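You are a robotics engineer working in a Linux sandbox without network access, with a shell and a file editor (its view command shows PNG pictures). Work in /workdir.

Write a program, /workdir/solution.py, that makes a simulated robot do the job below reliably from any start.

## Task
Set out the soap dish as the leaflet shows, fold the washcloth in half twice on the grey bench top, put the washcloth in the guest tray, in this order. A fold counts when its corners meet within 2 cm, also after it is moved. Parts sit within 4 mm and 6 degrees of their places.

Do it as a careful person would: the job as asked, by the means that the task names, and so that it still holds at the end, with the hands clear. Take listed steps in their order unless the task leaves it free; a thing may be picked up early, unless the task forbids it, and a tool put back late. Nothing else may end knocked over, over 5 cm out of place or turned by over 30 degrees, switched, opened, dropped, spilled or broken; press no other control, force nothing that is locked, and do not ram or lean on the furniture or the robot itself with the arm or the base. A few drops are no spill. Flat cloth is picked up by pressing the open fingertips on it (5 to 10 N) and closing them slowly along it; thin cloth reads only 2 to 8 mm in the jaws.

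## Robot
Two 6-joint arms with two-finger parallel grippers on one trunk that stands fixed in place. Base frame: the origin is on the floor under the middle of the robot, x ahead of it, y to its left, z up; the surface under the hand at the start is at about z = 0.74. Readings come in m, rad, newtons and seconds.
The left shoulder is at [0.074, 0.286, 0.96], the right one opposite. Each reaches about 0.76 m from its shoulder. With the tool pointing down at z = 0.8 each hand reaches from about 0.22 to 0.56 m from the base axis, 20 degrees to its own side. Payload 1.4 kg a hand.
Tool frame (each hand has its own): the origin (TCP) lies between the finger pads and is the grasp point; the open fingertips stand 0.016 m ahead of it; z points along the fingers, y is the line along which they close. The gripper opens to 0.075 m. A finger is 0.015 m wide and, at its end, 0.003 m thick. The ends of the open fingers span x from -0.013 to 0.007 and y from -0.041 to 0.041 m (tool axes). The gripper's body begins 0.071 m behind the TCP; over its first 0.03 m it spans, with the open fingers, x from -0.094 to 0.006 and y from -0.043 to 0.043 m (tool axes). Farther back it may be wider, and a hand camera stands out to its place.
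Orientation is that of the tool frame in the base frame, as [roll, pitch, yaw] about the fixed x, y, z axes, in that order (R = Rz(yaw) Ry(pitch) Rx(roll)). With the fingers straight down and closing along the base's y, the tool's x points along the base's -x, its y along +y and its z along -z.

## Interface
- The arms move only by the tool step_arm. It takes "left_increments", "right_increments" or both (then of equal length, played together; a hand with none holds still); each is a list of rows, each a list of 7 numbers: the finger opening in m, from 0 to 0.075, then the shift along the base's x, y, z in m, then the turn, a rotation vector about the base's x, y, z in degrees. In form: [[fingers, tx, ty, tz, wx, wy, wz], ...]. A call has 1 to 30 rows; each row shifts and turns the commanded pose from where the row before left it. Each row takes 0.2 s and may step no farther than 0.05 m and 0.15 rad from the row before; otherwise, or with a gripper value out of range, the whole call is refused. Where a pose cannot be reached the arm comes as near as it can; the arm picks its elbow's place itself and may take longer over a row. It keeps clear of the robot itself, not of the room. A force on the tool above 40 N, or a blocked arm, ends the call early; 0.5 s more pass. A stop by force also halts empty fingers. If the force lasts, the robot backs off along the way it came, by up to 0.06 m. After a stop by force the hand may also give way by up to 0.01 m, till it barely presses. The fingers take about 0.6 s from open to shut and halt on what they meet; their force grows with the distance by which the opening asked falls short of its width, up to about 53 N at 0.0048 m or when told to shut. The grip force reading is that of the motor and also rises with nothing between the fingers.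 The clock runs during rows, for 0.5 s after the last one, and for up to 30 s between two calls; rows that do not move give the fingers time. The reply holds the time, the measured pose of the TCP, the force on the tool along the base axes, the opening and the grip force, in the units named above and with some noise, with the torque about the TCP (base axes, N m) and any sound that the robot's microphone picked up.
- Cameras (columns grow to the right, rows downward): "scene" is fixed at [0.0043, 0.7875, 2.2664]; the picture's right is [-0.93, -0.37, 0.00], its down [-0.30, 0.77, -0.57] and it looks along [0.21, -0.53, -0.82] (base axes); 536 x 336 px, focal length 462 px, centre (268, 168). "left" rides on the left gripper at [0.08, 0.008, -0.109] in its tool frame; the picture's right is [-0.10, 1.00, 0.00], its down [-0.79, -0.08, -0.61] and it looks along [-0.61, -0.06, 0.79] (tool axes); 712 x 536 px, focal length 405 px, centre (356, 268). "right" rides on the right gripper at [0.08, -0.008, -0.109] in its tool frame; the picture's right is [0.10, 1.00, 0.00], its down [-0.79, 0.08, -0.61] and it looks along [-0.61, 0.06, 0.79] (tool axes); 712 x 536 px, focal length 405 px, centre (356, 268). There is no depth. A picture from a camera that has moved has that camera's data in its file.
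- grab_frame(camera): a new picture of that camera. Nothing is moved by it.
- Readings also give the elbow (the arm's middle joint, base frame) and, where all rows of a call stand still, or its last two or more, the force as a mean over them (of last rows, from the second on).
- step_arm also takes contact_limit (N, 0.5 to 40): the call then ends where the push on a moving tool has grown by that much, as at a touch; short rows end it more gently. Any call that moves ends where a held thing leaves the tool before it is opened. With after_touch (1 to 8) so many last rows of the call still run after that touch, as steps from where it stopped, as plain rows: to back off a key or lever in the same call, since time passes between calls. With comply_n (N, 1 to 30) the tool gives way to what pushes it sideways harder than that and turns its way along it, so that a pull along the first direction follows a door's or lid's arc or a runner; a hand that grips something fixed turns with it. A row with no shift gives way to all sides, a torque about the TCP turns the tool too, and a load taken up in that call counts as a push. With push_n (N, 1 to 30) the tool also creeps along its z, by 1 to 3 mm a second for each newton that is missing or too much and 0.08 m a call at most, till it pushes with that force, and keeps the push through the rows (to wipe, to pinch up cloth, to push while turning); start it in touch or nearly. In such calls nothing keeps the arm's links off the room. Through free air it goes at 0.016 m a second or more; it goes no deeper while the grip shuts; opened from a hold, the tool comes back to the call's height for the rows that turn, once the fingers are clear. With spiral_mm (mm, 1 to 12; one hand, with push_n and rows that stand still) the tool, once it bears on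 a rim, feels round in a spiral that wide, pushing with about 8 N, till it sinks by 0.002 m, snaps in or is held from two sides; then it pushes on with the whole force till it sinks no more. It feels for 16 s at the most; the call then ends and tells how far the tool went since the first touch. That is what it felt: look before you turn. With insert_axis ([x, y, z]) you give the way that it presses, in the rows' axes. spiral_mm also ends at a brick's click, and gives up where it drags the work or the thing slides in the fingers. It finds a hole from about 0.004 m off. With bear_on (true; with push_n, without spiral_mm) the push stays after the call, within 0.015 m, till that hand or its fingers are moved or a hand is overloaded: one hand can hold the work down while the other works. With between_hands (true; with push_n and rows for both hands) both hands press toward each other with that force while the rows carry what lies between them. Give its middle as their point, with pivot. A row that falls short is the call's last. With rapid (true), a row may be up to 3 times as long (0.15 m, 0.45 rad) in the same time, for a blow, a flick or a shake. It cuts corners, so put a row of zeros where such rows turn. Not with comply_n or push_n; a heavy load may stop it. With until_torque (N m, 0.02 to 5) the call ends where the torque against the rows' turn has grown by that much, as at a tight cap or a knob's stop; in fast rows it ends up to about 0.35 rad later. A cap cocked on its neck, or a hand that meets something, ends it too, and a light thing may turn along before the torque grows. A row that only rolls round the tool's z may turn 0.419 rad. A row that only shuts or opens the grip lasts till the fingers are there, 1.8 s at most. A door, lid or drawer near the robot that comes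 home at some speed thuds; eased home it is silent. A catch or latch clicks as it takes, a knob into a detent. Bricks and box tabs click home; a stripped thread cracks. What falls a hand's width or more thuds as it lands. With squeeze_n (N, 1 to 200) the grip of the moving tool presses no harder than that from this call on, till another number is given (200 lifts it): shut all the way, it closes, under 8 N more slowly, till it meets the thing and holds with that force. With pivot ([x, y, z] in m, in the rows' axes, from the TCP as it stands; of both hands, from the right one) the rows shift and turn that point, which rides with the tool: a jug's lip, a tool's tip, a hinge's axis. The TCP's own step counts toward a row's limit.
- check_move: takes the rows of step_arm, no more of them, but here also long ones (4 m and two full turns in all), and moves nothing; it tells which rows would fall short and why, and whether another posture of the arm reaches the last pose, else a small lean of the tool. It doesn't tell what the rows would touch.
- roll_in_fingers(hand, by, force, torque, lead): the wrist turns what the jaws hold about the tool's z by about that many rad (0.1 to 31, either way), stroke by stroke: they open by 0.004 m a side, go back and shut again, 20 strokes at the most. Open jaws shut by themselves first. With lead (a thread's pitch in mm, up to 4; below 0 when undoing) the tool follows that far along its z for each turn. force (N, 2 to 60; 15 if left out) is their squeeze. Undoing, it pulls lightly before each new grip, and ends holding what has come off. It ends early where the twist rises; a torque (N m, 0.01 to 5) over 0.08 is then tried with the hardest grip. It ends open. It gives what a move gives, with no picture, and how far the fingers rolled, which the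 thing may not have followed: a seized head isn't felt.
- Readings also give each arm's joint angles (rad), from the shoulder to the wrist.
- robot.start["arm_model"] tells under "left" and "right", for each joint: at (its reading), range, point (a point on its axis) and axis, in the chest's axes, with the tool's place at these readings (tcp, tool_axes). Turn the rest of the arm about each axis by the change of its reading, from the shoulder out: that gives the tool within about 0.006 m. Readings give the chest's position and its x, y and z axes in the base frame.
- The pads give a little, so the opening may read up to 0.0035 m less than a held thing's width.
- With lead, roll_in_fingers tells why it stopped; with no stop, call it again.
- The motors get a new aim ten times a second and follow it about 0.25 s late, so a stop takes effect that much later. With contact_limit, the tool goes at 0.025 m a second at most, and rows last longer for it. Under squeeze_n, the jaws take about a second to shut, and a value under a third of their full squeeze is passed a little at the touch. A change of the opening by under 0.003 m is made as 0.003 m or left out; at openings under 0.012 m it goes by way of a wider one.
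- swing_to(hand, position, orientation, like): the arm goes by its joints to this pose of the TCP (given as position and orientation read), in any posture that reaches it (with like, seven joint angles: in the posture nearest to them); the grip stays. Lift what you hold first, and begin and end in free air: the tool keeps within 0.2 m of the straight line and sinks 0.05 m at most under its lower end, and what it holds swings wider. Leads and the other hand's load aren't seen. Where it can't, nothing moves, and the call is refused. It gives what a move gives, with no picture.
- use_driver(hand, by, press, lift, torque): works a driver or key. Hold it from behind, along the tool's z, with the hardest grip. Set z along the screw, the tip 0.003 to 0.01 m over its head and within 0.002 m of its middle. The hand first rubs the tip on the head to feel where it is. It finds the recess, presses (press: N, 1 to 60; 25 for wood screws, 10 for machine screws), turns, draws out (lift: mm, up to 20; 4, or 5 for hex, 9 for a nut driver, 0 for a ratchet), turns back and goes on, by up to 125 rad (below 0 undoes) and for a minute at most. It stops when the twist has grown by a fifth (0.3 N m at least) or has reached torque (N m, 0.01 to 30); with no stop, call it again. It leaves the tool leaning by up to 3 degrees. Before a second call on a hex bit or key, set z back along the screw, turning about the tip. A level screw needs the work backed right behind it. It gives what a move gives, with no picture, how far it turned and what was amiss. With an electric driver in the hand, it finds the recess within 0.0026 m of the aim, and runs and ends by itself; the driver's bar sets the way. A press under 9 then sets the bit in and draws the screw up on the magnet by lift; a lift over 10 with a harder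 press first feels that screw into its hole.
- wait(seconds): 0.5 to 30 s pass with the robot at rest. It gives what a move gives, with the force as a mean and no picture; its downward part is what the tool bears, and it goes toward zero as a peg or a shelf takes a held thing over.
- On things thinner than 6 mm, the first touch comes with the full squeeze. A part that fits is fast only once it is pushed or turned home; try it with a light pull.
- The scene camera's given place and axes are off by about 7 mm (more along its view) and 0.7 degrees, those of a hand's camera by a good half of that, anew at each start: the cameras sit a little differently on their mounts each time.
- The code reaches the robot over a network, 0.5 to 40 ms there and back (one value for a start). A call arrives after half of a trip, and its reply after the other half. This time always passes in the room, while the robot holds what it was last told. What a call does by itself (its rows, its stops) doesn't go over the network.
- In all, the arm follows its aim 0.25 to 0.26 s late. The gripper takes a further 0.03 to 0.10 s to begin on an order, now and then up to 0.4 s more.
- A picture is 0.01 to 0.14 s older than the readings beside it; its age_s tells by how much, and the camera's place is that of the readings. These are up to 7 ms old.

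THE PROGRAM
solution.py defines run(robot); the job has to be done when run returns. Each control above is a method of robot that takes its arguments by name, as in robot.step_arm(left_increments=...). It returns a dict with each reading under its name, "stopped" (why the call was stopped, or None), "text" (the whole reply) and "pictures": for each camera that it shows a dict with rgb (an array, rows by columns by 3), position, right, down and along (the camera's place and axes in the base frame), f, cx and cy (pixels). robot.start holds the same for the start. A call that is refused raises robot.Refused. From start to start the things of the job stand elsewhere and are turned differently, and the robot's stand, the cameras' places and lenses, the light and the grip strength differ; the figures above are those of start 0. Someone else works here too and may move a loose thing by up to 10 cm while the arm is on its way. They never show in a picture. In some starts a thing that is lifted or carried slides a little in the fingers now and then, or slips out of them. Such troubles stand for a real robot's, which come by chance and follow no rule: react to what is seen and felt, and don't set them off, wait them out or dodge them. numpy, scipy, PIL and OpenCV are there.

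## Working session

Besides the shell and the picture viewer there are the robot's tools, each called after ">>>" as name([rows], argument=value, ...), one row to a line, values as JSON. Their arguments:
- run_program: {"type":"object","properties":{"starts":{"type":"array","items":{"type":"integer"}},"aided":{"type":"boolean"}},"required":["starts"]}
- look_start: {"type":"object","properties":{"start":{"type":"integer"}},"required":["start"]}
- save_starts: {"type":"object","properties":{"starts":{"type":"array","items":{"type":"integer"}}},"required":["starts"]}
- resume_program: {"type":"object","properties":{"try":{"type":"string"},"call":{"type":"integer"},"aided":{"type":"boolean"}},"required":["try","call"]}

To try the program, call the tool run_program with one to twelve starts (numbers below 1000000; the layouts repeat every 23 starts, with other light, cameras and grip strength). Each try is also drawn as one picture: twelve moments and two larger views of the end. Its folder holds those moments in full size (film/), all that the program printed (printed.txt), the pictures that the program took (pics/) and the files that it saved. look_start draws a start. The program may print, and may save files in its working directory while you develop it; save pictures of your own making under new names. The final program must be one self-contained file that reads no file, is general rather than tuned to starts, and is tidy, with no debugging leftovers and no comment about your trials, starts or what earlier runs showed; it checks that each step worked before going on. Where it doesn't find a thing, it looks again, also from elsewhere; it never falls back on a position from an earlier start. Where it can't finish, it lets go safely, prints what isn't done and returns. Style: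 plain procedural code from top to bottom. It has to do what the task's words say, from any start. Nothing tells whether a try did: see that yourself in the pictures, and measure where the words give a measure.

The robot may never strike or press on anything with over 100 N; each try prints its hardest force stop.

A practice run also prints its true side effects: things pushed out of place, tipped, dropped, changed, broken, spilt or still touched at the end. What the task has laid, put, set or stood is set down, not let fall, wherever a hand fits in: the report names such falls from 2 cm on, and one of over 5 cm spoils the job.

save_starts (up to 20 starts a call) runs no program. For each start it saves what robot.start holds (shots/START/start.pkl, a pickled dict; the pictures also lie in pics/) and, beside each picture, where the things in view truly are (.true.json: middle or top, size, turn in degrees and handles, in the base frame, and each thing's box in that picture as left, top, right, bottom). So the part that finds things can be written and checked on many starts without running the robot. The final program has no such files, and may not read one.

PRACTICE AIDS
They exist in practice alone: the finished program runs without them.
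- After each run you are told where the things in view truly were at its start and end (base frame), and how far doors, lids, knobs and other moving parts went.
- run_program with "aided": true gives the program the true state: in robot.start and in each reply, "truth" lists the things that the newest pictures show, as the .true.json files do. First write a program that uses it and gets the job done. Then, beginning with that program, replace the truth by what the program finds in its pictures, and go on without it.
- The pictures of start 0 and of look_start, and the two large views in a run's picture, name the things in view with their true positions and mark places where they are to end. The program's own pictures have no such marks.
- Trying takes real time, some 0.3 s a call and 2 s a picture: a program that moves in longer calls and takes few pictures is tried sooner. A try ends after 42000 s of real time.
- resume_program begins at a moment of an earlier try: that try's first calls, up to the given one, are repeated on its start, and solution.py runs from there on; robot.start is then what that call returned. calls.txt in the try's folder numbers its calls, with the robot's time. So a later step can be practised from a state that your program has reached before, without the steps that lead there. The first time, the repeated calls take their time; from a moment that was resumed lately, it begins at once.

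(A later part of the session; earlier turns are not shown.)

>>> run_program(starts=[90,92,94,96,98,101,104,105,107,109,111,114], aided=true)

```text
start 90: the program ran to its end; ended at 1270 s after 736 calls; force stops 0; side effects: washcloth is still touched; picture: runs/042_start90/film.png
truly, at the start (base frame, m): guest tray middle [0.487, -0.231, 0.753], turned -13.0 degrees; soap dish middle [0.393, 0.255, 0.749], turned -161.0 degrees; slatted soap rest middle [0.643, 0.202, 0.751], turned -3.0 degrees; soap bar middle [0.602, 0.095, 0.753], turned 141.0 degrees; washcloth middle [0.394, 0.045, 0.759], its own corners [[0.406, 0.038, 0.743], [0.474, -0.045, 0.743], [0.26, 0.045, 0.743], [0.411, 0.185, 0.744]], 40% lying open; grey bench top top [0.585, -0.4, 0.74], turned -90.0 degrees; guest tray top [0.478, -0.269, 0.745], turned -13.0 degrees
truly, at the end (base frame, m): guest tray middle [0.488, -0.23, 0.753], turned -13.0 degrees; soap dish middle [0.51, -0.133, 0.754], turned -13.0 degrees; slatted soap rest middle [0.508, -0.132, 0.76], turned 167.0 degrees; soap bar middle [0.508, -0.133, 0.784], turned -13.0 degrees; washcloth middle [0.238, 0.1, 0.918], its own corners [[0.261, 0.235, 0.787], [0.245, 0.228, 1.016], [0.243, -0.025, 1.009], [0.237, -0.039, 0.786]], 13% lying open; grey bench top top [0.585, -0.4, 0.74], turned -90.0 degrees; guest tray top [0.479, -0.268, 0.745], turned -13.0 degrees
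383 d[0,-1,0]0/0 r[-3,0,0]0/0 s[-2,-1,0]0/0  s F271 H5 Q13 t l S16 k s s time up wall 100

start 92: the program ran to its end; ended at 1253 s after 717 calls; force stops 0; side effects: none; picture: runs/042_start92/film.png
truly, at the start (base frame, m): guest tray middle [0.485, -0.297, 0.753], turned -57.0 degrees; soap dish middle [0.413, 0.224, 0.749], turned -151.0 degrees; slatted soap rest middle [0.559, -0.079, 0.751], turned -10.0 degrees; soap bar middle [0.637, 0.025, 0.753], turned 18.0 degrees; washcloth middle [0.409, 0.01, 0.758], its own corners [[0.441, 0.012, 0.743], [0.488, -0.087, 0.743], [0.267, 0.005, 0.746], [0.412, 0.153, 0.744]], 43% lying open; grey bench top top [0.585, -0.45, 0.74], turned -90.0 degrees; guest tray top [0.453, -0.319, 0.745], turned -57.0 degrees; long peg middle [0.505, -0.517, 0.783], turned -90.0 degrees; long peg middle [0.565, -0.541, 0.783], turned -90.0 degrees; long peg block middle [0.535, -0.565, 0.75], turned -90.0 degrees
truly, at the end (base frame, m): guest tray middle [0.492, -0.293, 0.753], turned -57.0 degrees; soap dish middle [0.578, -0.239, 0.754], turned -57.0 degrees; slatted soap rest middle [0.576, -0.239, 0.76], turned -57.0 degrees; soap bar middle [0.578, -0.239, 0.784], turned 122.0 degrees; washcloth middle [0.396, 0.09, 0.752], its own corners [[0.45, 0.013, 0.743], [0.451, 0.027, 0.761], [0.456, 0.015, 0.756], [0.455, 0.014, 0.75]], 27% lying open; grey bench top top [0.585, -0.45, 0.74], turned -90.0 degrees; guest tray top [0.46, -0.314, 0.745], turned -57.0 degrees; long peg middle [0.505, -0.517, 0.783], turned -90.0 degrees; peg deck middle [0.35, -0.645, 0.762], turned -90.0 degrees; long peg middle [0.505, -0.565, 0.783], turned -90.0 degrees; long peg middle [0.505, -0.613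, 0.783], turned -90.0 degrees; long peg middle [0.565, -0.541, 0.783], turned -90.0 degrees; long peg block middle [0.535, -0.565, 0.75], turned -90.0 degrees; long peg middle [0.565, -0.589, 0.783], turned -90.0 degrees
314 d[2,2,0]0/0 r[0,0,0]0/0 s[2,2,0]-1/0  s F266 H11 Q13 t l S27 k s F268 H7 time up wall 100

start 94: the program ran to its end; ended at 1276 s after 744 calls; force stops 0; side effects: washcloth is still touched; picture: runs/042_start94/film.png
truly, at the start (base frame, m): guest tray middle [0.524, -0.28, 0.753], turned -116.0 degrees; soap dish middle [0.332, 0.191, 0.749], turned 78.0 degrees; slatted soap rest middle [0.609, -0.006, 0.751], turned 148.0 degrees; soap bar middle [0.545, 0.12, 0.753], turned -90.0 degrees; washcloth middle [0.459, 0.01, 0.758], its own corners [[0.491, 0.012, 0.743], [0.538, -0.087, 0.743], [0.317, 0.005, 0.746], [0.462, 0.153, 0.744]], 43% lying open; grey bench top top [0.635, -0.45, 0.74], turned -90.0 degrees; guest tray top [0.489, -0.263, 0.745], turned -116.0 degrees; long peg middle [0.555, -0.517, 0.783], turned -90.0 degrees
truly, at the end (base frame, m): guest tray middle [0.493, -0.282, 0.753], turned -118.0 degrees; soap dish middle [0.582, -0.329, 0.754], turned -118.0 degrees; slatted soap rest middle [0.583, -0.327, 0.76], turned 62.0 degrees; soap bar middle [0.583, -0.329, 0.784], turned -119.0 degrees; washcloth middle [0.38, 0.044, 0.746], its own corners [[0.45, 0.169, 0.749], [0.422, -0.104, 0.743], [0.453, -0.084, 0.743], [0.443, 0.192, 0.744]], 53% lying open; grey bench top top [0.635, -0.45, 0.74], turned -90.0 degrees; guest tray top [0.459, -0.264, 0.745], turned -118.0 degrees; peg deck middle [0.4, -0.645, 0.762], turned -90.0 degrees; long peg middle [0.555, -0.517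, 0.783], turned -90.0 degrees; long peg middle [0.555, -0.565, 0.783], turned -90.0 degrees; long peg middle [0.555, -0.613, 0.783], turned -90.0 degrees
434 d[0,1,0]0/0 r[-3,1,0]0/0 s[-1,2,0]-1/0  s F269 H12 Q19 t l d S41 k s time up wall 100

start 96: the program ran to its end; ended at 842 s after 474 calls; force stops 0; side effects: none; picture: runs/042_start96/film.png
truly, at the start (base frame, m): guest tray middle [0.5, -0.292, 0.753], turned 78.0 degrees; soap dish middle [0.566, -0.043, 0.749], turned 47.0 degrees; slatted soap rest middle [0.664, 0.23, 0.751], turned -94.0 degrees; soap bar middle [0.306, 0.276, 0.753], turned -106.0 degrees; washcloth middle [0.392, 0.045, 0.757], its own corners [[0.406, 0.042, 0.743], [0.469, -0.05, 0.743], [0.249, 0.06, 0.747], [0.407, 0.176, 0.744]], 44% lying open; grey bench top top [0.585, -0.4, 0.74], turned -90.0 degrees; guest tray top [0.538, -0.3, 0.745], turned 78.0 degrees; long peg middle [0.505, -0.467, 0.783], turned -90.0 degrees
truly, at the end (base frame, m): guest tray middle [0.5, -0.291, 0.753], turned 78.0 degrees; soap dish middle [0.402, -0.27, 0.754], turned 78.0 degrees; slatted soap rest middle [0.369, -0.236, 0.763], turned 77.0 degrees; soap bar middle [0.306, 0.276, 0.753], turned -106.0 degrees; washcloth middle [0.392, 0.045, 0.757], its own corners [[0.406, 0.042, 0.743], [0.469, -0.05, 0.743], [0.249, 0.06, 0.747], [0.407, 0.176, 0.744]], 44% lying open; grey bench top top [0.585, -0.4, 0.74], turned -90.0 degrees; guest tray top [0.538, -0.299, 0.745], turned 78.0 degrees; long peg middle [0.505, -0.467, 0.783], turned -90.0 degrees; peg deck middle [0.35, -0.595, 0.762], turned -90.0 degrees; long peg middle [0.505, -0.515, 0.783], turned -90.0 degrees; long peg middle [0.565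, -0.491, 0.783], turned -90.0 degrees; long peg block middle [0.535, -0.515, 0.75], turned -90.0 degrees; long peg middle [0.565, -0.539, 0.783], turned -90.0 degrees
Not done: the rest isn't in its place, and the washcloth isn't folded, nor in the tray.
wall 36

start 98: the program ran to its end; ended at 1254 s after 760 calls; force stops 0; side effects: washcloth is still touched; picture: runs/042_start98/film.png
truly, at the start (base frame, m): guest tray middle [0.505, -0.268, 0.753], turned -175.0 degrees; soap dish middle [0.364, 0.247, 0.749], turned -97.0 degrees; slatted soap rest middle [0.587, 0.1, 0.751], turned 71.0 degrees; soap bar middle [0.491, 0.258, 0.753], turned -36.0 degrees; washcloth middle [0.451, 0.018, 0.758], its own corners [[0.475, 0.025, 0.743], [0.539, -0.063, 0.743], [0.318, 0.022, 0.743], [0.462, 0.163, 0.744]], 44% lying open; grey bench top top [0.635, -0.4, 0.74], turned -90.0 degrees; guest tray top [0.502, -0.229, 0.745], turned -175.0 degrees
truly, at the end (base frame, m): guest tray middle [0.505, -0.268, 0.753], turned -176.0 degrees; soap dish middle [0.512, -0.367, 0.754], turned -176.0 degrees; slatted soap rest middle [0.513, -0.367, 0.76], turned 5.0 degrees; soap bar middle [0.511, -0.367, 0.784], turned -175.0 degrees; washcloth middle [0.381, 0.079, 1.007], its own corners [[0.393, -0.008, 1.008], [0.367, -0.03, 1.023], [0.408, 0.127, 0.866], [0.412, -0.004, 0.984]], 16% lying open; grey bench top top [0.635, -0.4, 0.74], turned -90.0 degrees; guest tray top [0.502, -0.229, 0.745], turned -176.0 degrees
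392 d[1,-1,0]0/0 r[-1,-1,0]1/0 s[1,-1,0]1/0  s F262 H31 Q31 t l S47 k s s time up wall 100

start 101: the program ran to its end; ended at 1179 s after 667 calls; force stops 0; side effects: washcloth is still touched; picture: runs/042_start101/film.png
truly, at the start (base frame, m): guest tray middle [0.472, -0.184, 0.753], turned -29.0 degrees; soap dish middle [0.354, 0.292, 0.749], turned -70.0 degrees; slatted soap rest middle [0.598, 0.242, 0.751], turned -100.0 degrees; soap bar middle [0.459, 0.307, 0.753], turned -107.0 degrees; washcloth middle [0.459, 0.11, 0.758], its own corners [[0.491, 0.112, 0.743], [0.538, 0.013, 0.743], [0.317, 0.105, 0.746], [0.462, 0.254, 0.744]], 43% lying open; grey bench top top [0.635, -0.35, 0.74], turned -90.0 degrees; guest tray top [0.453, -0.218, 0.745], turned -29.0 degrees
truly, at the end (base frame, m): guest tray middle [0.472, -0.184, 0.753], turned -29.0 degrees; soap dish middle [0.522, -0.097, 0.754], turned 151.0 degrees; slatted soap rest middle [0.523, -0.095, 0.76], turned -30.0 degrees; soap bar middle [0.522, -0.094, 0.784], turned -29.0 degrees; washcloth middle [0.385, 0.142, 0.749], its own corners [[0.348, 0.306, 0.756], [0.522, 0.211, 0.75], [0.337, 0.093, 0.743], [0.281, 0.119, 0.743]], 56% lying open; grey bench top top [0.635, -0.35, 0.74], turned -90.0 degrees; guest tray top [0.453, -0.218, 0.745], turned -29.0 degrees; guest tray leaflet middle [0.778, -0.04, 0.873], turned -83.0 degrees
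286 d[2,0,0]0/0 r[1,3,0]-1/0 s[0,3,0]0/0  s F259 H2 Q8 t t l S21 k s time up wall 100

start 104: the program ran to its end; ended at 1246 s after 703 calls; force stops 0; side effects: washcloth is still touched; picture: runs/042_start104/film.png
truly, at the start (base frame, m): guest tray middle [0.47, -0.227, 0.753], turned -13.0 degrees; soap dish middle [0.267, 0.277, 0.749], turned 141.0 degrees; slatted soap rest middle [0.526, 0.024, 0.751], turned 128.0 degrees; soap bar middle [0.417, 0.242, 0.753], turned 120.0 degrees; washcloth middle [0.379, 0.044, 0.758], its own corners [[0.395, 0.041, 0.743], [0.452, -0.054, 0.743], [0.238, 0.047, 0.745], [0.404, 0.175, 0.744]], 42% lying open; grey bench top top [0.535, -0.4, 0.74], turned -90.0 degrees; guest tray top [0.461, -0.265, 0.745], turned -13.0 degrees; long peg middle [0.455, -0.467, 0.783], turned -90.0 degrees
truly, at the end (base frame, m): guest tray middle [0.471, -0.229, 0.753], turned -13.0 degrees; soap dish middle [0.495, -0.132, 0.754], turned -14.0 degrees; washcloth middle [0.424, 0.1, 0.743], its own corners [[0.555, 0.243, 0.744], [0.563, -0.03, 0.743], [0.292, -0.042, 0.744], [0.286, 0.237, 0.743]], 98% lying open; guest tray leaflet middle [0.74, 0.009, 0.873], turned -86.0 degrees; long peg middle [0.455, -0.467, 0.783], turned -90.0 degrees
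325 d[1,0,0]-1/0 r[1,0,0]-2/0 s[1,0,0]0/0  s F269 H9 Q12 t l S28 k s s F269 time up wall 100

start 105: the program ran to its end; ended at 1169 s after 648 calls; force stops 0; side effects: washcloth is still touched; picture: runs/042_start105/film.png
truly, at the start (base frame, m): guest tray middle [0.446, -0.351, 0.753], turned -129.0 degrees; soap dish middle [0.563, -0.041, 0.749], turned 91.0 degrees; slatted soap rest middle [0.458, 0.155, 0.751], turned -73.0 degrees; soap bar middle [0.315, 0.186, 0.753], turned -113.0 degrees; washcloth middle [0.395, -0.042, 0.76], its own corners [[0.412, -0.041, 0.743], [0.473, -0.129, 0.743], [0.262, -0.039, 0.743], [0.401, 0.1, 0.744]], 37% lying open; guest tray top [0.416, -0.326, 0.745], turned -129.0 degrees; long peg middle [0.505, -0.567, 0.783], turned -90.0 degrees
truly, at the end (base frame, m): guest tray middle [0.441, -0.347, 0.753], turned -129.0 degrees; soap dish middle [0.518, -0.41, 0.754], turned 51.0 degrees; slatted soap rest middle [0.519, -0.412, 0.76], turned -130.0 degrees; soap bar middle [0.518, -0.411, 0.784], turned -130.0 degrees; washcloth middle [0.393, 0.014, 0.964], its own corners [[0.39, -0.045, 1.054], [0.386, -0.066, 1.026], [0.448, -0.03, 0.817], [0.358, 0.046, 1.038]], 16% lying open; grey bench top top [0.585, -0.5, 0.74], turned -90.0 degrees; guest tray top [0.411, -0.322, 0.745], turned -129.0 degrees
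285 d[1,-1,0]0/0 r[1,2,0]-1/0 s[1,0,0]-1/0  s F266 H8 Q13 t l S35 k s s time up wall 101

start 107: the program ran to its end; ended at 1279 s after 700 calls; force stops 0; side effects: washcloth is still touched; picture: runs/042_start107/film.png
truly, at the start (base frame, m): guest tray middle [0.509, -0.336, 0.753], turned 106.0 degrees; soap dish middle [0.381, 0.151, 0.749], turned -165.0 degrees; slatted soap rest middle [0.695, 0.081, 0.751], turned 3.0 degrees; soap bar middle [0.51, 0.141, 0.753], turned -103.0 degrees; washcloth middle [0.409, -0.04, 0.758], its own corners [[0.441, -0.038, 0.743], [0.488, -0.137, 0.743], [0.267, -0.045, 0.746], [0.412, 0.103, 0.744]], 43% lying open; grey bench top top [0.585, -0.5, 0.74], turned -90.0 degrees; guest tray top [0.547, -0.325, 0.745], turned 106.0 degrees; long peg middle [0.505, -0.567, 0.783], turned -90.0 degrees; long peg middle [0.505, -0.615, 0.783], turned -90.0 degrees; long peg middle [0.565, -0.591, 0.783], turned -90.0 degrees; long peg block middle [0.535, -0.615, 0.75], turned -90.0 degrees
truly, at the end (base frame, m): guest tray middle [0.509, -0.336, 0.753], turned 107.0 degrees; soap dish middle [0.413, -0.365, 0.754], turned 107.0 degrees; slatted soap rest middle [0.411, -0.365, 0.76], turned -75.0 degrees; soap bar middle [0.411, -0.364, 0.784], turned -75.0 degrees; washcloth middle [0.347, -0.007, 0.748], its own corners [[0.411, -0.185, 0.744], [0.494, 0.08, 0.744], [0.27, 0.166, 0.743], [0.369, -0.066, 0.75]], 69% lying open; grey bench top top [0.585, -0.5, 0.74], turned -90.0 degrees; guest tray top [0.547, -0.325, 0.745], turned 107.0 degrees
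329 d[0,0,0]0/0 r[0,0,0]0/0 s[1,0,0]0/0  s F269 H7 Q14 t l S26 k s s time up wall 100

start 109: the program ran to its end; ended at 1194 s after 698 calls; force stops 0; side effects: washcloth is still touched; picture: runs/042_start109/film.png
truly, at the start (base frame, m): guest tray middle [0.492, -0.37, 0.753], turned -91.0 degrees; soap dish middle [0.441, 0.166, 0.749], turned -65.0 degrees; slatted soap rest middle [0.622, -0.036, 0.751], turned -60.0 degrees; soap bar middle [0.541, 0.142, 0.753], turned -120.0 degrees; washcloth middle [0.468, -0.07, 0.758], its own corners [[0.478, -0.071, 0.743], [0.556, -0.155, 0.743], [0.337, -0.07, 0.743], [0.469, 0.076, 0.744]], 41% lying open; grey bench top top [0.635, -0.5, 0.74], turned -90.0 degrees; guest tray top [0.453, -0.369, 0.745], turned -91.0 degrees; long peg middle [0.555, -0.567, 0.783], turned -90.0 degrees; long peg middle [0.555, -0.615, 0.783], turned -90.0 degrees; long peg middle [0.615, -0.591, 0.783], turned -90.0 degrees
truly, at the end (base frame, m): guest tray middle [0.492, -0.37, 0.753], turned -91.0 degrees; washcloth middle [0.384, 0.029, 0.747], its own corners [[0.443, 0.139, 0.767], [0.407, -0.129, 0.743], [0.481, -0.089, 0.743], [0.434, 0.182, 0.75]], 57% lying open; guest tray top [0.453, -0.369, 0.745], turned -91.0 degrees; guest tray leaflet middle [0.83, -0.227, 0.873], turned -98.0 degrees
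350 d[0,-1,0]0/0 r[0,0,0]0/0 s[1,-1,0]1/0  s F269 H13 Q16 t l d S39 k s time up wall 100

start 111: the program ran to its end; ended at 1011 s after 587 calls; force stops 0; side effects: none; picture: runs/042_start111/film.png
truly, at the start (base frame, m): guest tray middle [0.446, -0.273, 0.753], turned -77.0 degrees; soap dish middle [0.42, 0.285, 0.749], turned -155.0 degrees; slatted soap rest middle [0.573, 0.127, 0.751], turned -28.0 degrees; soap bar middle [0.591, -0.043, 0.753], turned -39.0 degrees; washcloth middle [0.409, 0.06, 0.758], its own corners [[0.441, 0.062, 0.743], [0.488, -0.037, 0.743], [0.267, 0.055, 0.746], [0.412, 0.203, 0.744]], 43% lying open; grey bench top top [0.585, -0.4, 0.74], turned -90.0 degrees; guest tray top [0.408, -0.282, 0.745], turned -77.0 degrees; long peg middle [0.505, -0.467, 0.783], turned -90.0 degrees
truly, at the end (base frame, m): guest tray middle [0.446, -0.273, 0.753], turned -77.0 degrees; soap dish middle [0.543, -0.251, 0.754], turned 103.0 degrees; slatted soap rest middle [0.544, -0.252, 0.76], turned 103.0 degrees; soap bar middle [0.543, -0.254, 0.784], turned -77.0 degrees; washcloth middle [0.4, -0.282, 0.76], its own corners [[0.48, -0.332, 0.763], [0.483, -0.325, 0.751], [0.473, -0.328, 0.748], [0.465, -0.32, 0.77]], 25% lying open; grey bench top top [0.585, -0.4, 0.74], turned -90.0 degrees; guest tray top [0.408, -0.282, 0.745], turned -77.0 degrees; long peg middle [0.505, -0.467, 0.783], turned -90.0 degrees; peg deck middle [0.35, -0.595, 0.762], turned -90.0 degrees; long peg middle [0.505, -0.515, 0.783], turned -90.0 degrees; long peg middle [0.505, -0.563, 0.783], turned -90.0 degrees; long peg middle [0.565, -0.491, 0.783], turned -90.0 degrees; long peg block middle [0.535, -0.515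, 0.75], turned -90.0 degrees; long peg middle [0.565, -0.539, 0.783], turned -90.0 degrees
The soap dish is set out, and the folded washcloth lies in the tray.
357 d[0,-1,0]0/0 r[2,0,0]0/0 s[3,-1,0]0/0  s F268 H10 Q29 t l S19 wall 75

start 114: the program ran to its end; ended at 1309 s after 766 calls; force stops 0; side effects: washcloth is still touched; picture: runs/042_start114/film.png
truly, at the start (base frame, m): guest tray middle [0.526, -0.193, 0.753], turned 94.0 degrees; soap dish middle [0.627, 0.335, 0.749], turned -98.0 degrees; slatted soap rest middle [0.564, 0.102, 0.751], turned 123.0 degrees; soap bar middle [0.319, 0.311, 0.753], turned -102.0 degrees; washcloth middle [0.409, 0.11, 0.758], its own corners [[0.441, 0.112, 0.743], [0.488, 0.013, 0.743], [0.267, 0.105, 0.746], [0.412, 0.254, 0.744]], 43% lying open; grey bench top top [0.585, -0.35, 0.74], turned -90.0 degrees; guest tray top [0.565, -0.19, 0.745], turned 94.0 degrees; long peg middle [0.505, -0.417, 0.783], turned -90.0 degrees
truly, at the end (base frame, m): guest tray middle [0.542, -0.209, 0.753], turned 95.0 degrees; soap dish middle [0.442, -0.218, 0.754], turned 95.0 degrees; slatted soap rest middle [0.442, -0.216, 0.76], turned 93.0 degrees; soap bar middle [0.44, -0.218, 0.784], turned -84.0 degrees; washcloth middle [0.475, 0.038, 0.755], its own corners [[0.452, -0.046, 0.748], [0.403, 0.035, 0.756], [0.524, 0.195, 0.756], [0.564, -0.02, 0.745]], 37% lying open; grey bench top top [0.585, -0.35, 0.74], turned -90.0 degrees; guest tray top [0.581, -0.206, 0.745], turned 95.0 degrees; peg deck middle [0.35, -0.545, 0.762], turned -90.0 degrees; long peg middle [0.505, -0.417, 0.783], turned -90.0 degrees; long peg middle [0.505, -0.513, 0.783], turned -90.0 degrees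; long peg middle [0.565, -0.441, 0.783], turned -90.0 degrees; long peg block middle [0.535, -0.465, 0.75], turned -90.0 degrees; long peg middle [0.565, -0.489, 0.783], turned -90.0 degrees; guest tray leaflet middle [0.791, 0.024, 0.873], turned -90.0 degrees; amber bottle middle [0.297, -0.76, 0.785], turned -90.0 degrees
421 d[0,0,0]0/0 r[2,-1,0]-2/0 s[0,1,0]1/0  s F270 H9 Q11 t l S19 k s time up wall 100
```

```bash
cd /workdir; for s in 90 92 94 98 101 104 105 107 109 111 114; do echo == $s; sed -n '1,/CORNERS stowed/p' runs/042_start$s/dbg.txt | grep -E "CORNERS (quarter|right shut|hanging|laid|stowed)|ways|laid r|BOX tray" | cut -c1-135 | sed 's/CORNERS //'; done
```

```text
== 90
[540] quarter x [-4,0,2,1] y [4,4,-8,1] z [3,8,14,21] xy 13 top 33 w 0.0 0.0
[578] right shut x [-4,3,9,-7] y [1,-2,-5,6] z [14,17,30,31] xy 19 top 38 w 0.0072 0.0087
[585] hanging x [-3,5,6,-8] y [-4,-5,0,8] z [202,208,224,214] xy 18 top 224 w 0.0401 0.0085
[585] ways [13, 57, 0, 2] tray yaw -13
[590] laid x [-6,0,11,-6] y [-2,-6,0,9] z [31,38,51,49] xy 20 top 54 w 0.0401 0.0085
[590] laid r: along -5.4 across 2.3 z -3.0 tilt -1.54 yaw -0.2 w 8.5 |   
[600] BOX tray (0.4880 -0.2648 0.7400 | -12.5) size [139. 129.] stray 9 gaps [ 3. 12.  7.  5.] corners [[401, -311], [550, -345], [561,
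[602] stowed x [-5,0,7,-1] y [0,-4,-5,9] z [8,10,17,33] xy 16 top 44 w 0.0401 0.0
== 92
[479] quarter x [-6,1,8,-3] y [1,-5,-3,6] z [3,8,17,22] xy 13 top 29 w 0.0 0.0
[521] right shut x [-8,4,12,-8] y [-3,-7,1,9] z [19,26,35,36] xy 22 top 42 w 0.0076 0.0086
[528] hanging x [-6,5,12,-10] y [-9,-8,6,11] z [210,219,220,215] xy 24 top 221 w 0.0396 0.0086
[528] ways [8, 16, 84, 1] tray yaw -57
[533] laid x [-8,3,13,-8] y [-7,-8,6,9] z [39,48,51,51] xy 25 top 55 w 0.0396 0.0083
[533] laid r: along -3.5 across -1.3 z -3.1 tilt -1.65 yaw -0.8 w 8.3 |   
[542] BOX tray (0.4647 -0.3136 0.7400 | 40.1) size [140. 131.] stray 12 gaps [10.  9. 10. 11.] corners [[445, -410], [568, -318], [467,
[544] stowed x [-6,0,11,-5] y [-7,-12,4,15] z [8,11,19,28] xy 27 top 42 w 0.0396 0.0
== 94
[582] quarter x [-1,10,-1,-9] y [1,0,-6,4] z [3,9,18,24] xy 19 top 38 w 0.0 0.0
[619] right shut x [16,22,19,-57] y [-2,-8,-11,21] z [9,9,39,55] xy 84 top 55 w 0.007 0.01
[626] hanging x [18,23,18,-58] y [-14,-17,-1,33] z [205,209,229,212] xy 96 top 231 w 0.04 0.0095
[626] ways [1, 10, 38, 7] tray yaw -118
[630] laid x [16,22,24,-62] y [-9,-12,-4,25] z [24,27,55,53] xy 92 top 62 w 0.04 0.0092
[630] laid r: along -6.3 across -1.3 z -4.6 tilt -2.99 yaw -1.1 w 9.2 |   
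[639] BOX tray (0.4538 -0.2890 0.7400 | -15.8) size [136. 145.] stray 5 gaps [1. 0. 5. 7.] corners [[372, -344], [496, -373], [543, -24
[654] BOX tray (0.4654 -0.2713 0.7400 | -17.8) size [138. 149.] stray 6 gaps [1. 0. 7. 6.] corners [[374, -325], [507, -358], [557, -22
[656] stowed x [3,16,-4,-16] y [-10,-10,5,15] z [8,11,22,26] xy 41 top 39 w 0.04 0.0
== 98
[545] quarter x [12,-17,0,6] y [4,-6,3,-2] z [3,7,11,20] xy 31 top 30 w 0.0 0.0
[584] right shut x [21,-30,2,6] y [2,1,0,-3] z [11,31,29,38] xy 51 top 43 w 0.0086 0.0086
[591] hanging x [14,-27,6,8] y [-15,3,6,7] z [210,218,222,230] xy 45 top 230 w 0.0396 0.0086
[591] ways [2, 7, 17, 68] tray yaw -176
[596] laid x [16,-30,3,11] y [-7,0,3,4] z [25,46,44,53] xy 46 top 56 w 0.0396 0.0086
[596] laid r: along -7.6 across 1.1 z -8.5 tilt -2.20 yaw 0.1 w 8.6 |   
[605] BOX tray (0.4994 -0.2210 0.7400 | 7.6) size [143. 137.] stray 17 gaps [ 9.  9. 12. 14.] corners [[430, -291], [585, -287], [555, 
[607] stowed x [19,-24,-1,6] y [2,-15,6,7] z [8,19,14,24] xy 47 top 45 w 0.0396 0.0
== 101
[449] quarter x [-3,-1,1,3] y [-1,-1,-2,4] z [3,9,18,27] xy 8 top 32 w 0.0 0.0
[539] right shut x [2,-3,0,1] y [0,-4,-4,7] z [37,42,46,44] xy 12 top 46 w 0.008 0.009
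[545] hanging x [4,-4,-2,2] y [-1,-5,-1,7] z [235,240,243,238] xy 13 top 243 w 0.04 0.009
[545] ways [7, 32, 28, 0] tray yaw -30
[549] laid x [2,-4,0,2] y [-2,-4,-2,8] z [62,68,70,64] xy 13 top 71 w 0.04 0.009
[549] laid r: along -5.2 across -3.9 z -4.2 tilt -2.44 yaw -0.8 w 9.0 |   
[558] BOX tray (0.4180 -0.2340 0.7400 | -34.7) size [132. 141.] stray 12 gaps [26. 11.  7.  7.] corners [[323, -245], [430, -337], [516
[560] stowed x [0,-2,-1,3] y [-5,-6,-2,13] z [18,25,39,44] xy 21 top 47 w 0.04 0.0
== 104
[483] quarter x [-6,1,6,0] y [-3,-3,0,7] z [3,8,15,23] xy 12 top 31 w 0.0 0.0
[527] right shut x [-14,5,13,-3] y [6,-7,-4,4] z [11,28,33,32] xy 29 top 39 w 0.008 0.0086
[534] hanging x [-11,4,11,-4] y [-3,-5,1,6] z [198,227,231,222] xy 22 top 231 w 0.04 0.0086
[534] ways [11, 61, 0, 1] tray yaw -13
[539] laid x [-16,2,16,-2] y [-1,-5,0,5] z [24,47,47,47] xy 32 top 53 w 0.04 0.0086
[539] laid r: along -8.2 across 4.1 z -6.6 tilt -2.67 yaw -0.3 w 8.6 |   
[549] BOX tray (0.4596 -0.2641 0.7400 | -11.2) size [145. 130.] stray 11 gaps [18. 11. 11.  8.] corners [[364, -311], [523, -343], [540
[551] stowed x [-8,-2,10,0] y [-6,-12,1,16] z [8,12,18,29] xy 28 top 42 w 0.04 0.0
== 105
[466] quarter x [-2,3,2,-5] y [2,-5,-1,5] z [3,8,16,21] xy 13 top 30 w 0.0 0.0
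[503] right shut x [3,7,3,-12] y [-3,-9,4,8] z [24,35,36,39] xy 25 top 45 w 0.0077 0.0084
[510] hanging x [4,8,2,-14] y [-8,-5,5,8] z [224,237,229,226] xy 25 top 239 w 0.0397 0.0084
[510] ways [0, 4, 44, 9] tray yaw -130
[514] laid x [3,8,2,-13] y [-6,-8,5,9] z [36,49,46,48] xy 27 top 60 w 0.0397 0.0084
[514] laid r: along -8.0 across -3.3 z -6.8 tilt -3.33 yaw -0.8 w 8.4 |   
[523] BOX tray (0.3865 -0.3267 0.7400 | -34.3) size [142. 154.] stray 5 gaps [28.  2.  8.  6.] corners [[282, -350], [401, -429], [492,
[525] stowed x [1,7,2,-10] y [-8,-15,7,16] z [8,13,20,26] xy 35 top 33 w 0.0397 0.0
== 107
[507] quarter x [-5,2,4,0] y [-1,-4,-4,9] z [3,7,16,22] xy 14 top 28 w 0.0 0.0
[548] right shut x [-3,3,4,-4] y [-1,-7,-3,11] z [21,27,39,41] xy 19 top 41 w 0.008 0.0085
[555] hanging x [-2,4,4,-5] y [-8,-9,3,14] z [222,231,237,228] xy 24 top 238 w 0.04 0.0083
[555] ways [62, 5, 18, 17] tray yaw 106
[560] laid x [-4,4,5,-5] y [-4,-8,0,12] z [31,37,48,47] xy 21 top 52 w 0.04 0.0083
[560] laid r: along -1.2 across 0.0 z -9.2 tilt -2.09 yaw -1.0 w 8.3 |   
[569] BOX tray (0.5494 -0.3209 0.7400 | 19.4) size [148. 131.] stray 15 gaps [ 5. 10.  2. 15.] corners [[496, -404], [650, -359], [590,
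[571] stowed x [-5,3,3,-1] y [-6,-9,-2,17] z [8,11,21,27] xy 26 top 40 w 0.04 0.0
== 109
[514] quarter x [8,3,-2,-8] y [4,-6,1,1] z [3,4,18,23] xy 16 top 30 w 0.0 0.0
[558] right shut x [16,-2,3,-18] y [-7,-5,-3,14] z [11,19,38,24] xy 40 top 43 w 0.0074 0.0093
[565] hanging x [19,-2,3,-19] y [-8,-8,8,7] z [206,216,223,204] xy 41 top 237 w 0.0405 0.0093
[565] ways [1, 7, 77, 0] tray yaw -91
[570] laid x [12,-1,6,-17] y [-16,-5,8,12] z [20,33,46,29] xy 40 top 58 w 0.0405 0.0091
[570] laid r: along -10.2 across -1.8 z -9.1 tilt -3.53 yaw -1.2 w 9.1 |   
[580] BOX tray (0.4271 -0.3620 0.7400 | 6.7) size [145. 138.] stray 14 gaps [11.  6.  7.  7.] corners [[352, -442], [513, -419], [484, 
[599] BOX tray (0.4525 -0.3727 0.7400 | 8.2) size [151. 136.] stray 10 gaps [10.  5.  6.  5.] corners [[380, -453], [541, -427], [513, 
[601] stowed x [12,4,0,-16] y [-3,-16,1,17] z [8,8,23,26] xy 39 top 38 w 0.0405 0.0
== 111
[518] quarter x [1,7,-1,-8] y [10,12,-16,-7] z [3,8,11,19] xy 29 top 38 w 0.0 0.0
[558] right shut x [-4,6,7,-8] y [2,-1,-7,5] z [13,17,30,29] xy 19 top 44 w 0.0088 0.0088
[565] hanging x [-3,6,5,-9] y [-3,-3,-2,7] z [199,207,221,212] xy 18 top 221 w 0.04 0.0088
[565] ways [0, 6, 80, 0] tray yaw -77
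[569] laid x [-4,6,7,-9] y [-1,-3,-3,7] z [34,39,54,50] xy 19 top 61 w 0.04 0.0088
[569] laid r: along -4.0 across -0.0 z -1.0 tilt -1.44 yaw 0.6 w 8.8 |   
[578] BOX tray (0.4029 -0.2827 0.7400 | 19.9) size [133. 137.] stray 12 gaps [1. 2. 7. 9.] corners [[372, -362], [485, -330], [447, -19
[580] stowed x [-3,8,3,-9] y [-1,-1,-7,8] z [8,11,23,30] xy 19 top 52 w 0.04 0.0
== 114
[598] quarter x [-3,3,2,-2] y [0,0,-5,5] z [3,7,18,23] xy 11 top 32 w 0.0 0.0
[639] right shut x [-13,-2,13,1] y [7,3,-9,1] z [9,10,32,33] xy 31 top 44 w 0.008 0.0087
[645] hanging x [-8,2,9,-3] y [2,-5,-2,6] z [201,209,227,220] xy 17 top 227 w 0.0401 0.0087
[645] ways [69, 7, 23, 29] tray yaw 94
[650] laid x [-10,-2,11,1] y [4,-5,-4,5] z [34,35,53,52] xy 23 top 59 w 0.0401 0.0087
[650] laid r: along -7.1 across 0.6 z -4.8 tilt -2.12 yaw -0.6 w 8.7 |   
[659] BOX tray (0.5670 -0.2024 0.7400 | 6.5) size [143. 129.] stray 9 gaps [ 7. 11. 12.  6.] corners [[496, -272], [649, -262], [626, -
[661] stowed x [-5,0,6,0] y [-2,-7,-3,12] z [8,11,24,31] xy 19 top 44 w 0.0401 0.0
```

```bash
cd /workdir; wc -l src/*.py; ls runs | tail -20
```

```text
   417 src/10_arm.py
   483 src/20_see.py
   183 src/30_survey.py
   546 src/40_parts.py
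   755 src/50_cloth.py
    55 src/60_job.py
  2439 total
041_start77
041_start79
041_start80
041_start83
041_start85
041_start87
041_start89
041_start90
042_start101
042_start104
042_start105
042_start107
042_start109
042_start111
042_start114
042_start90
042_start92
042_start94
042_start96
042_start98
```

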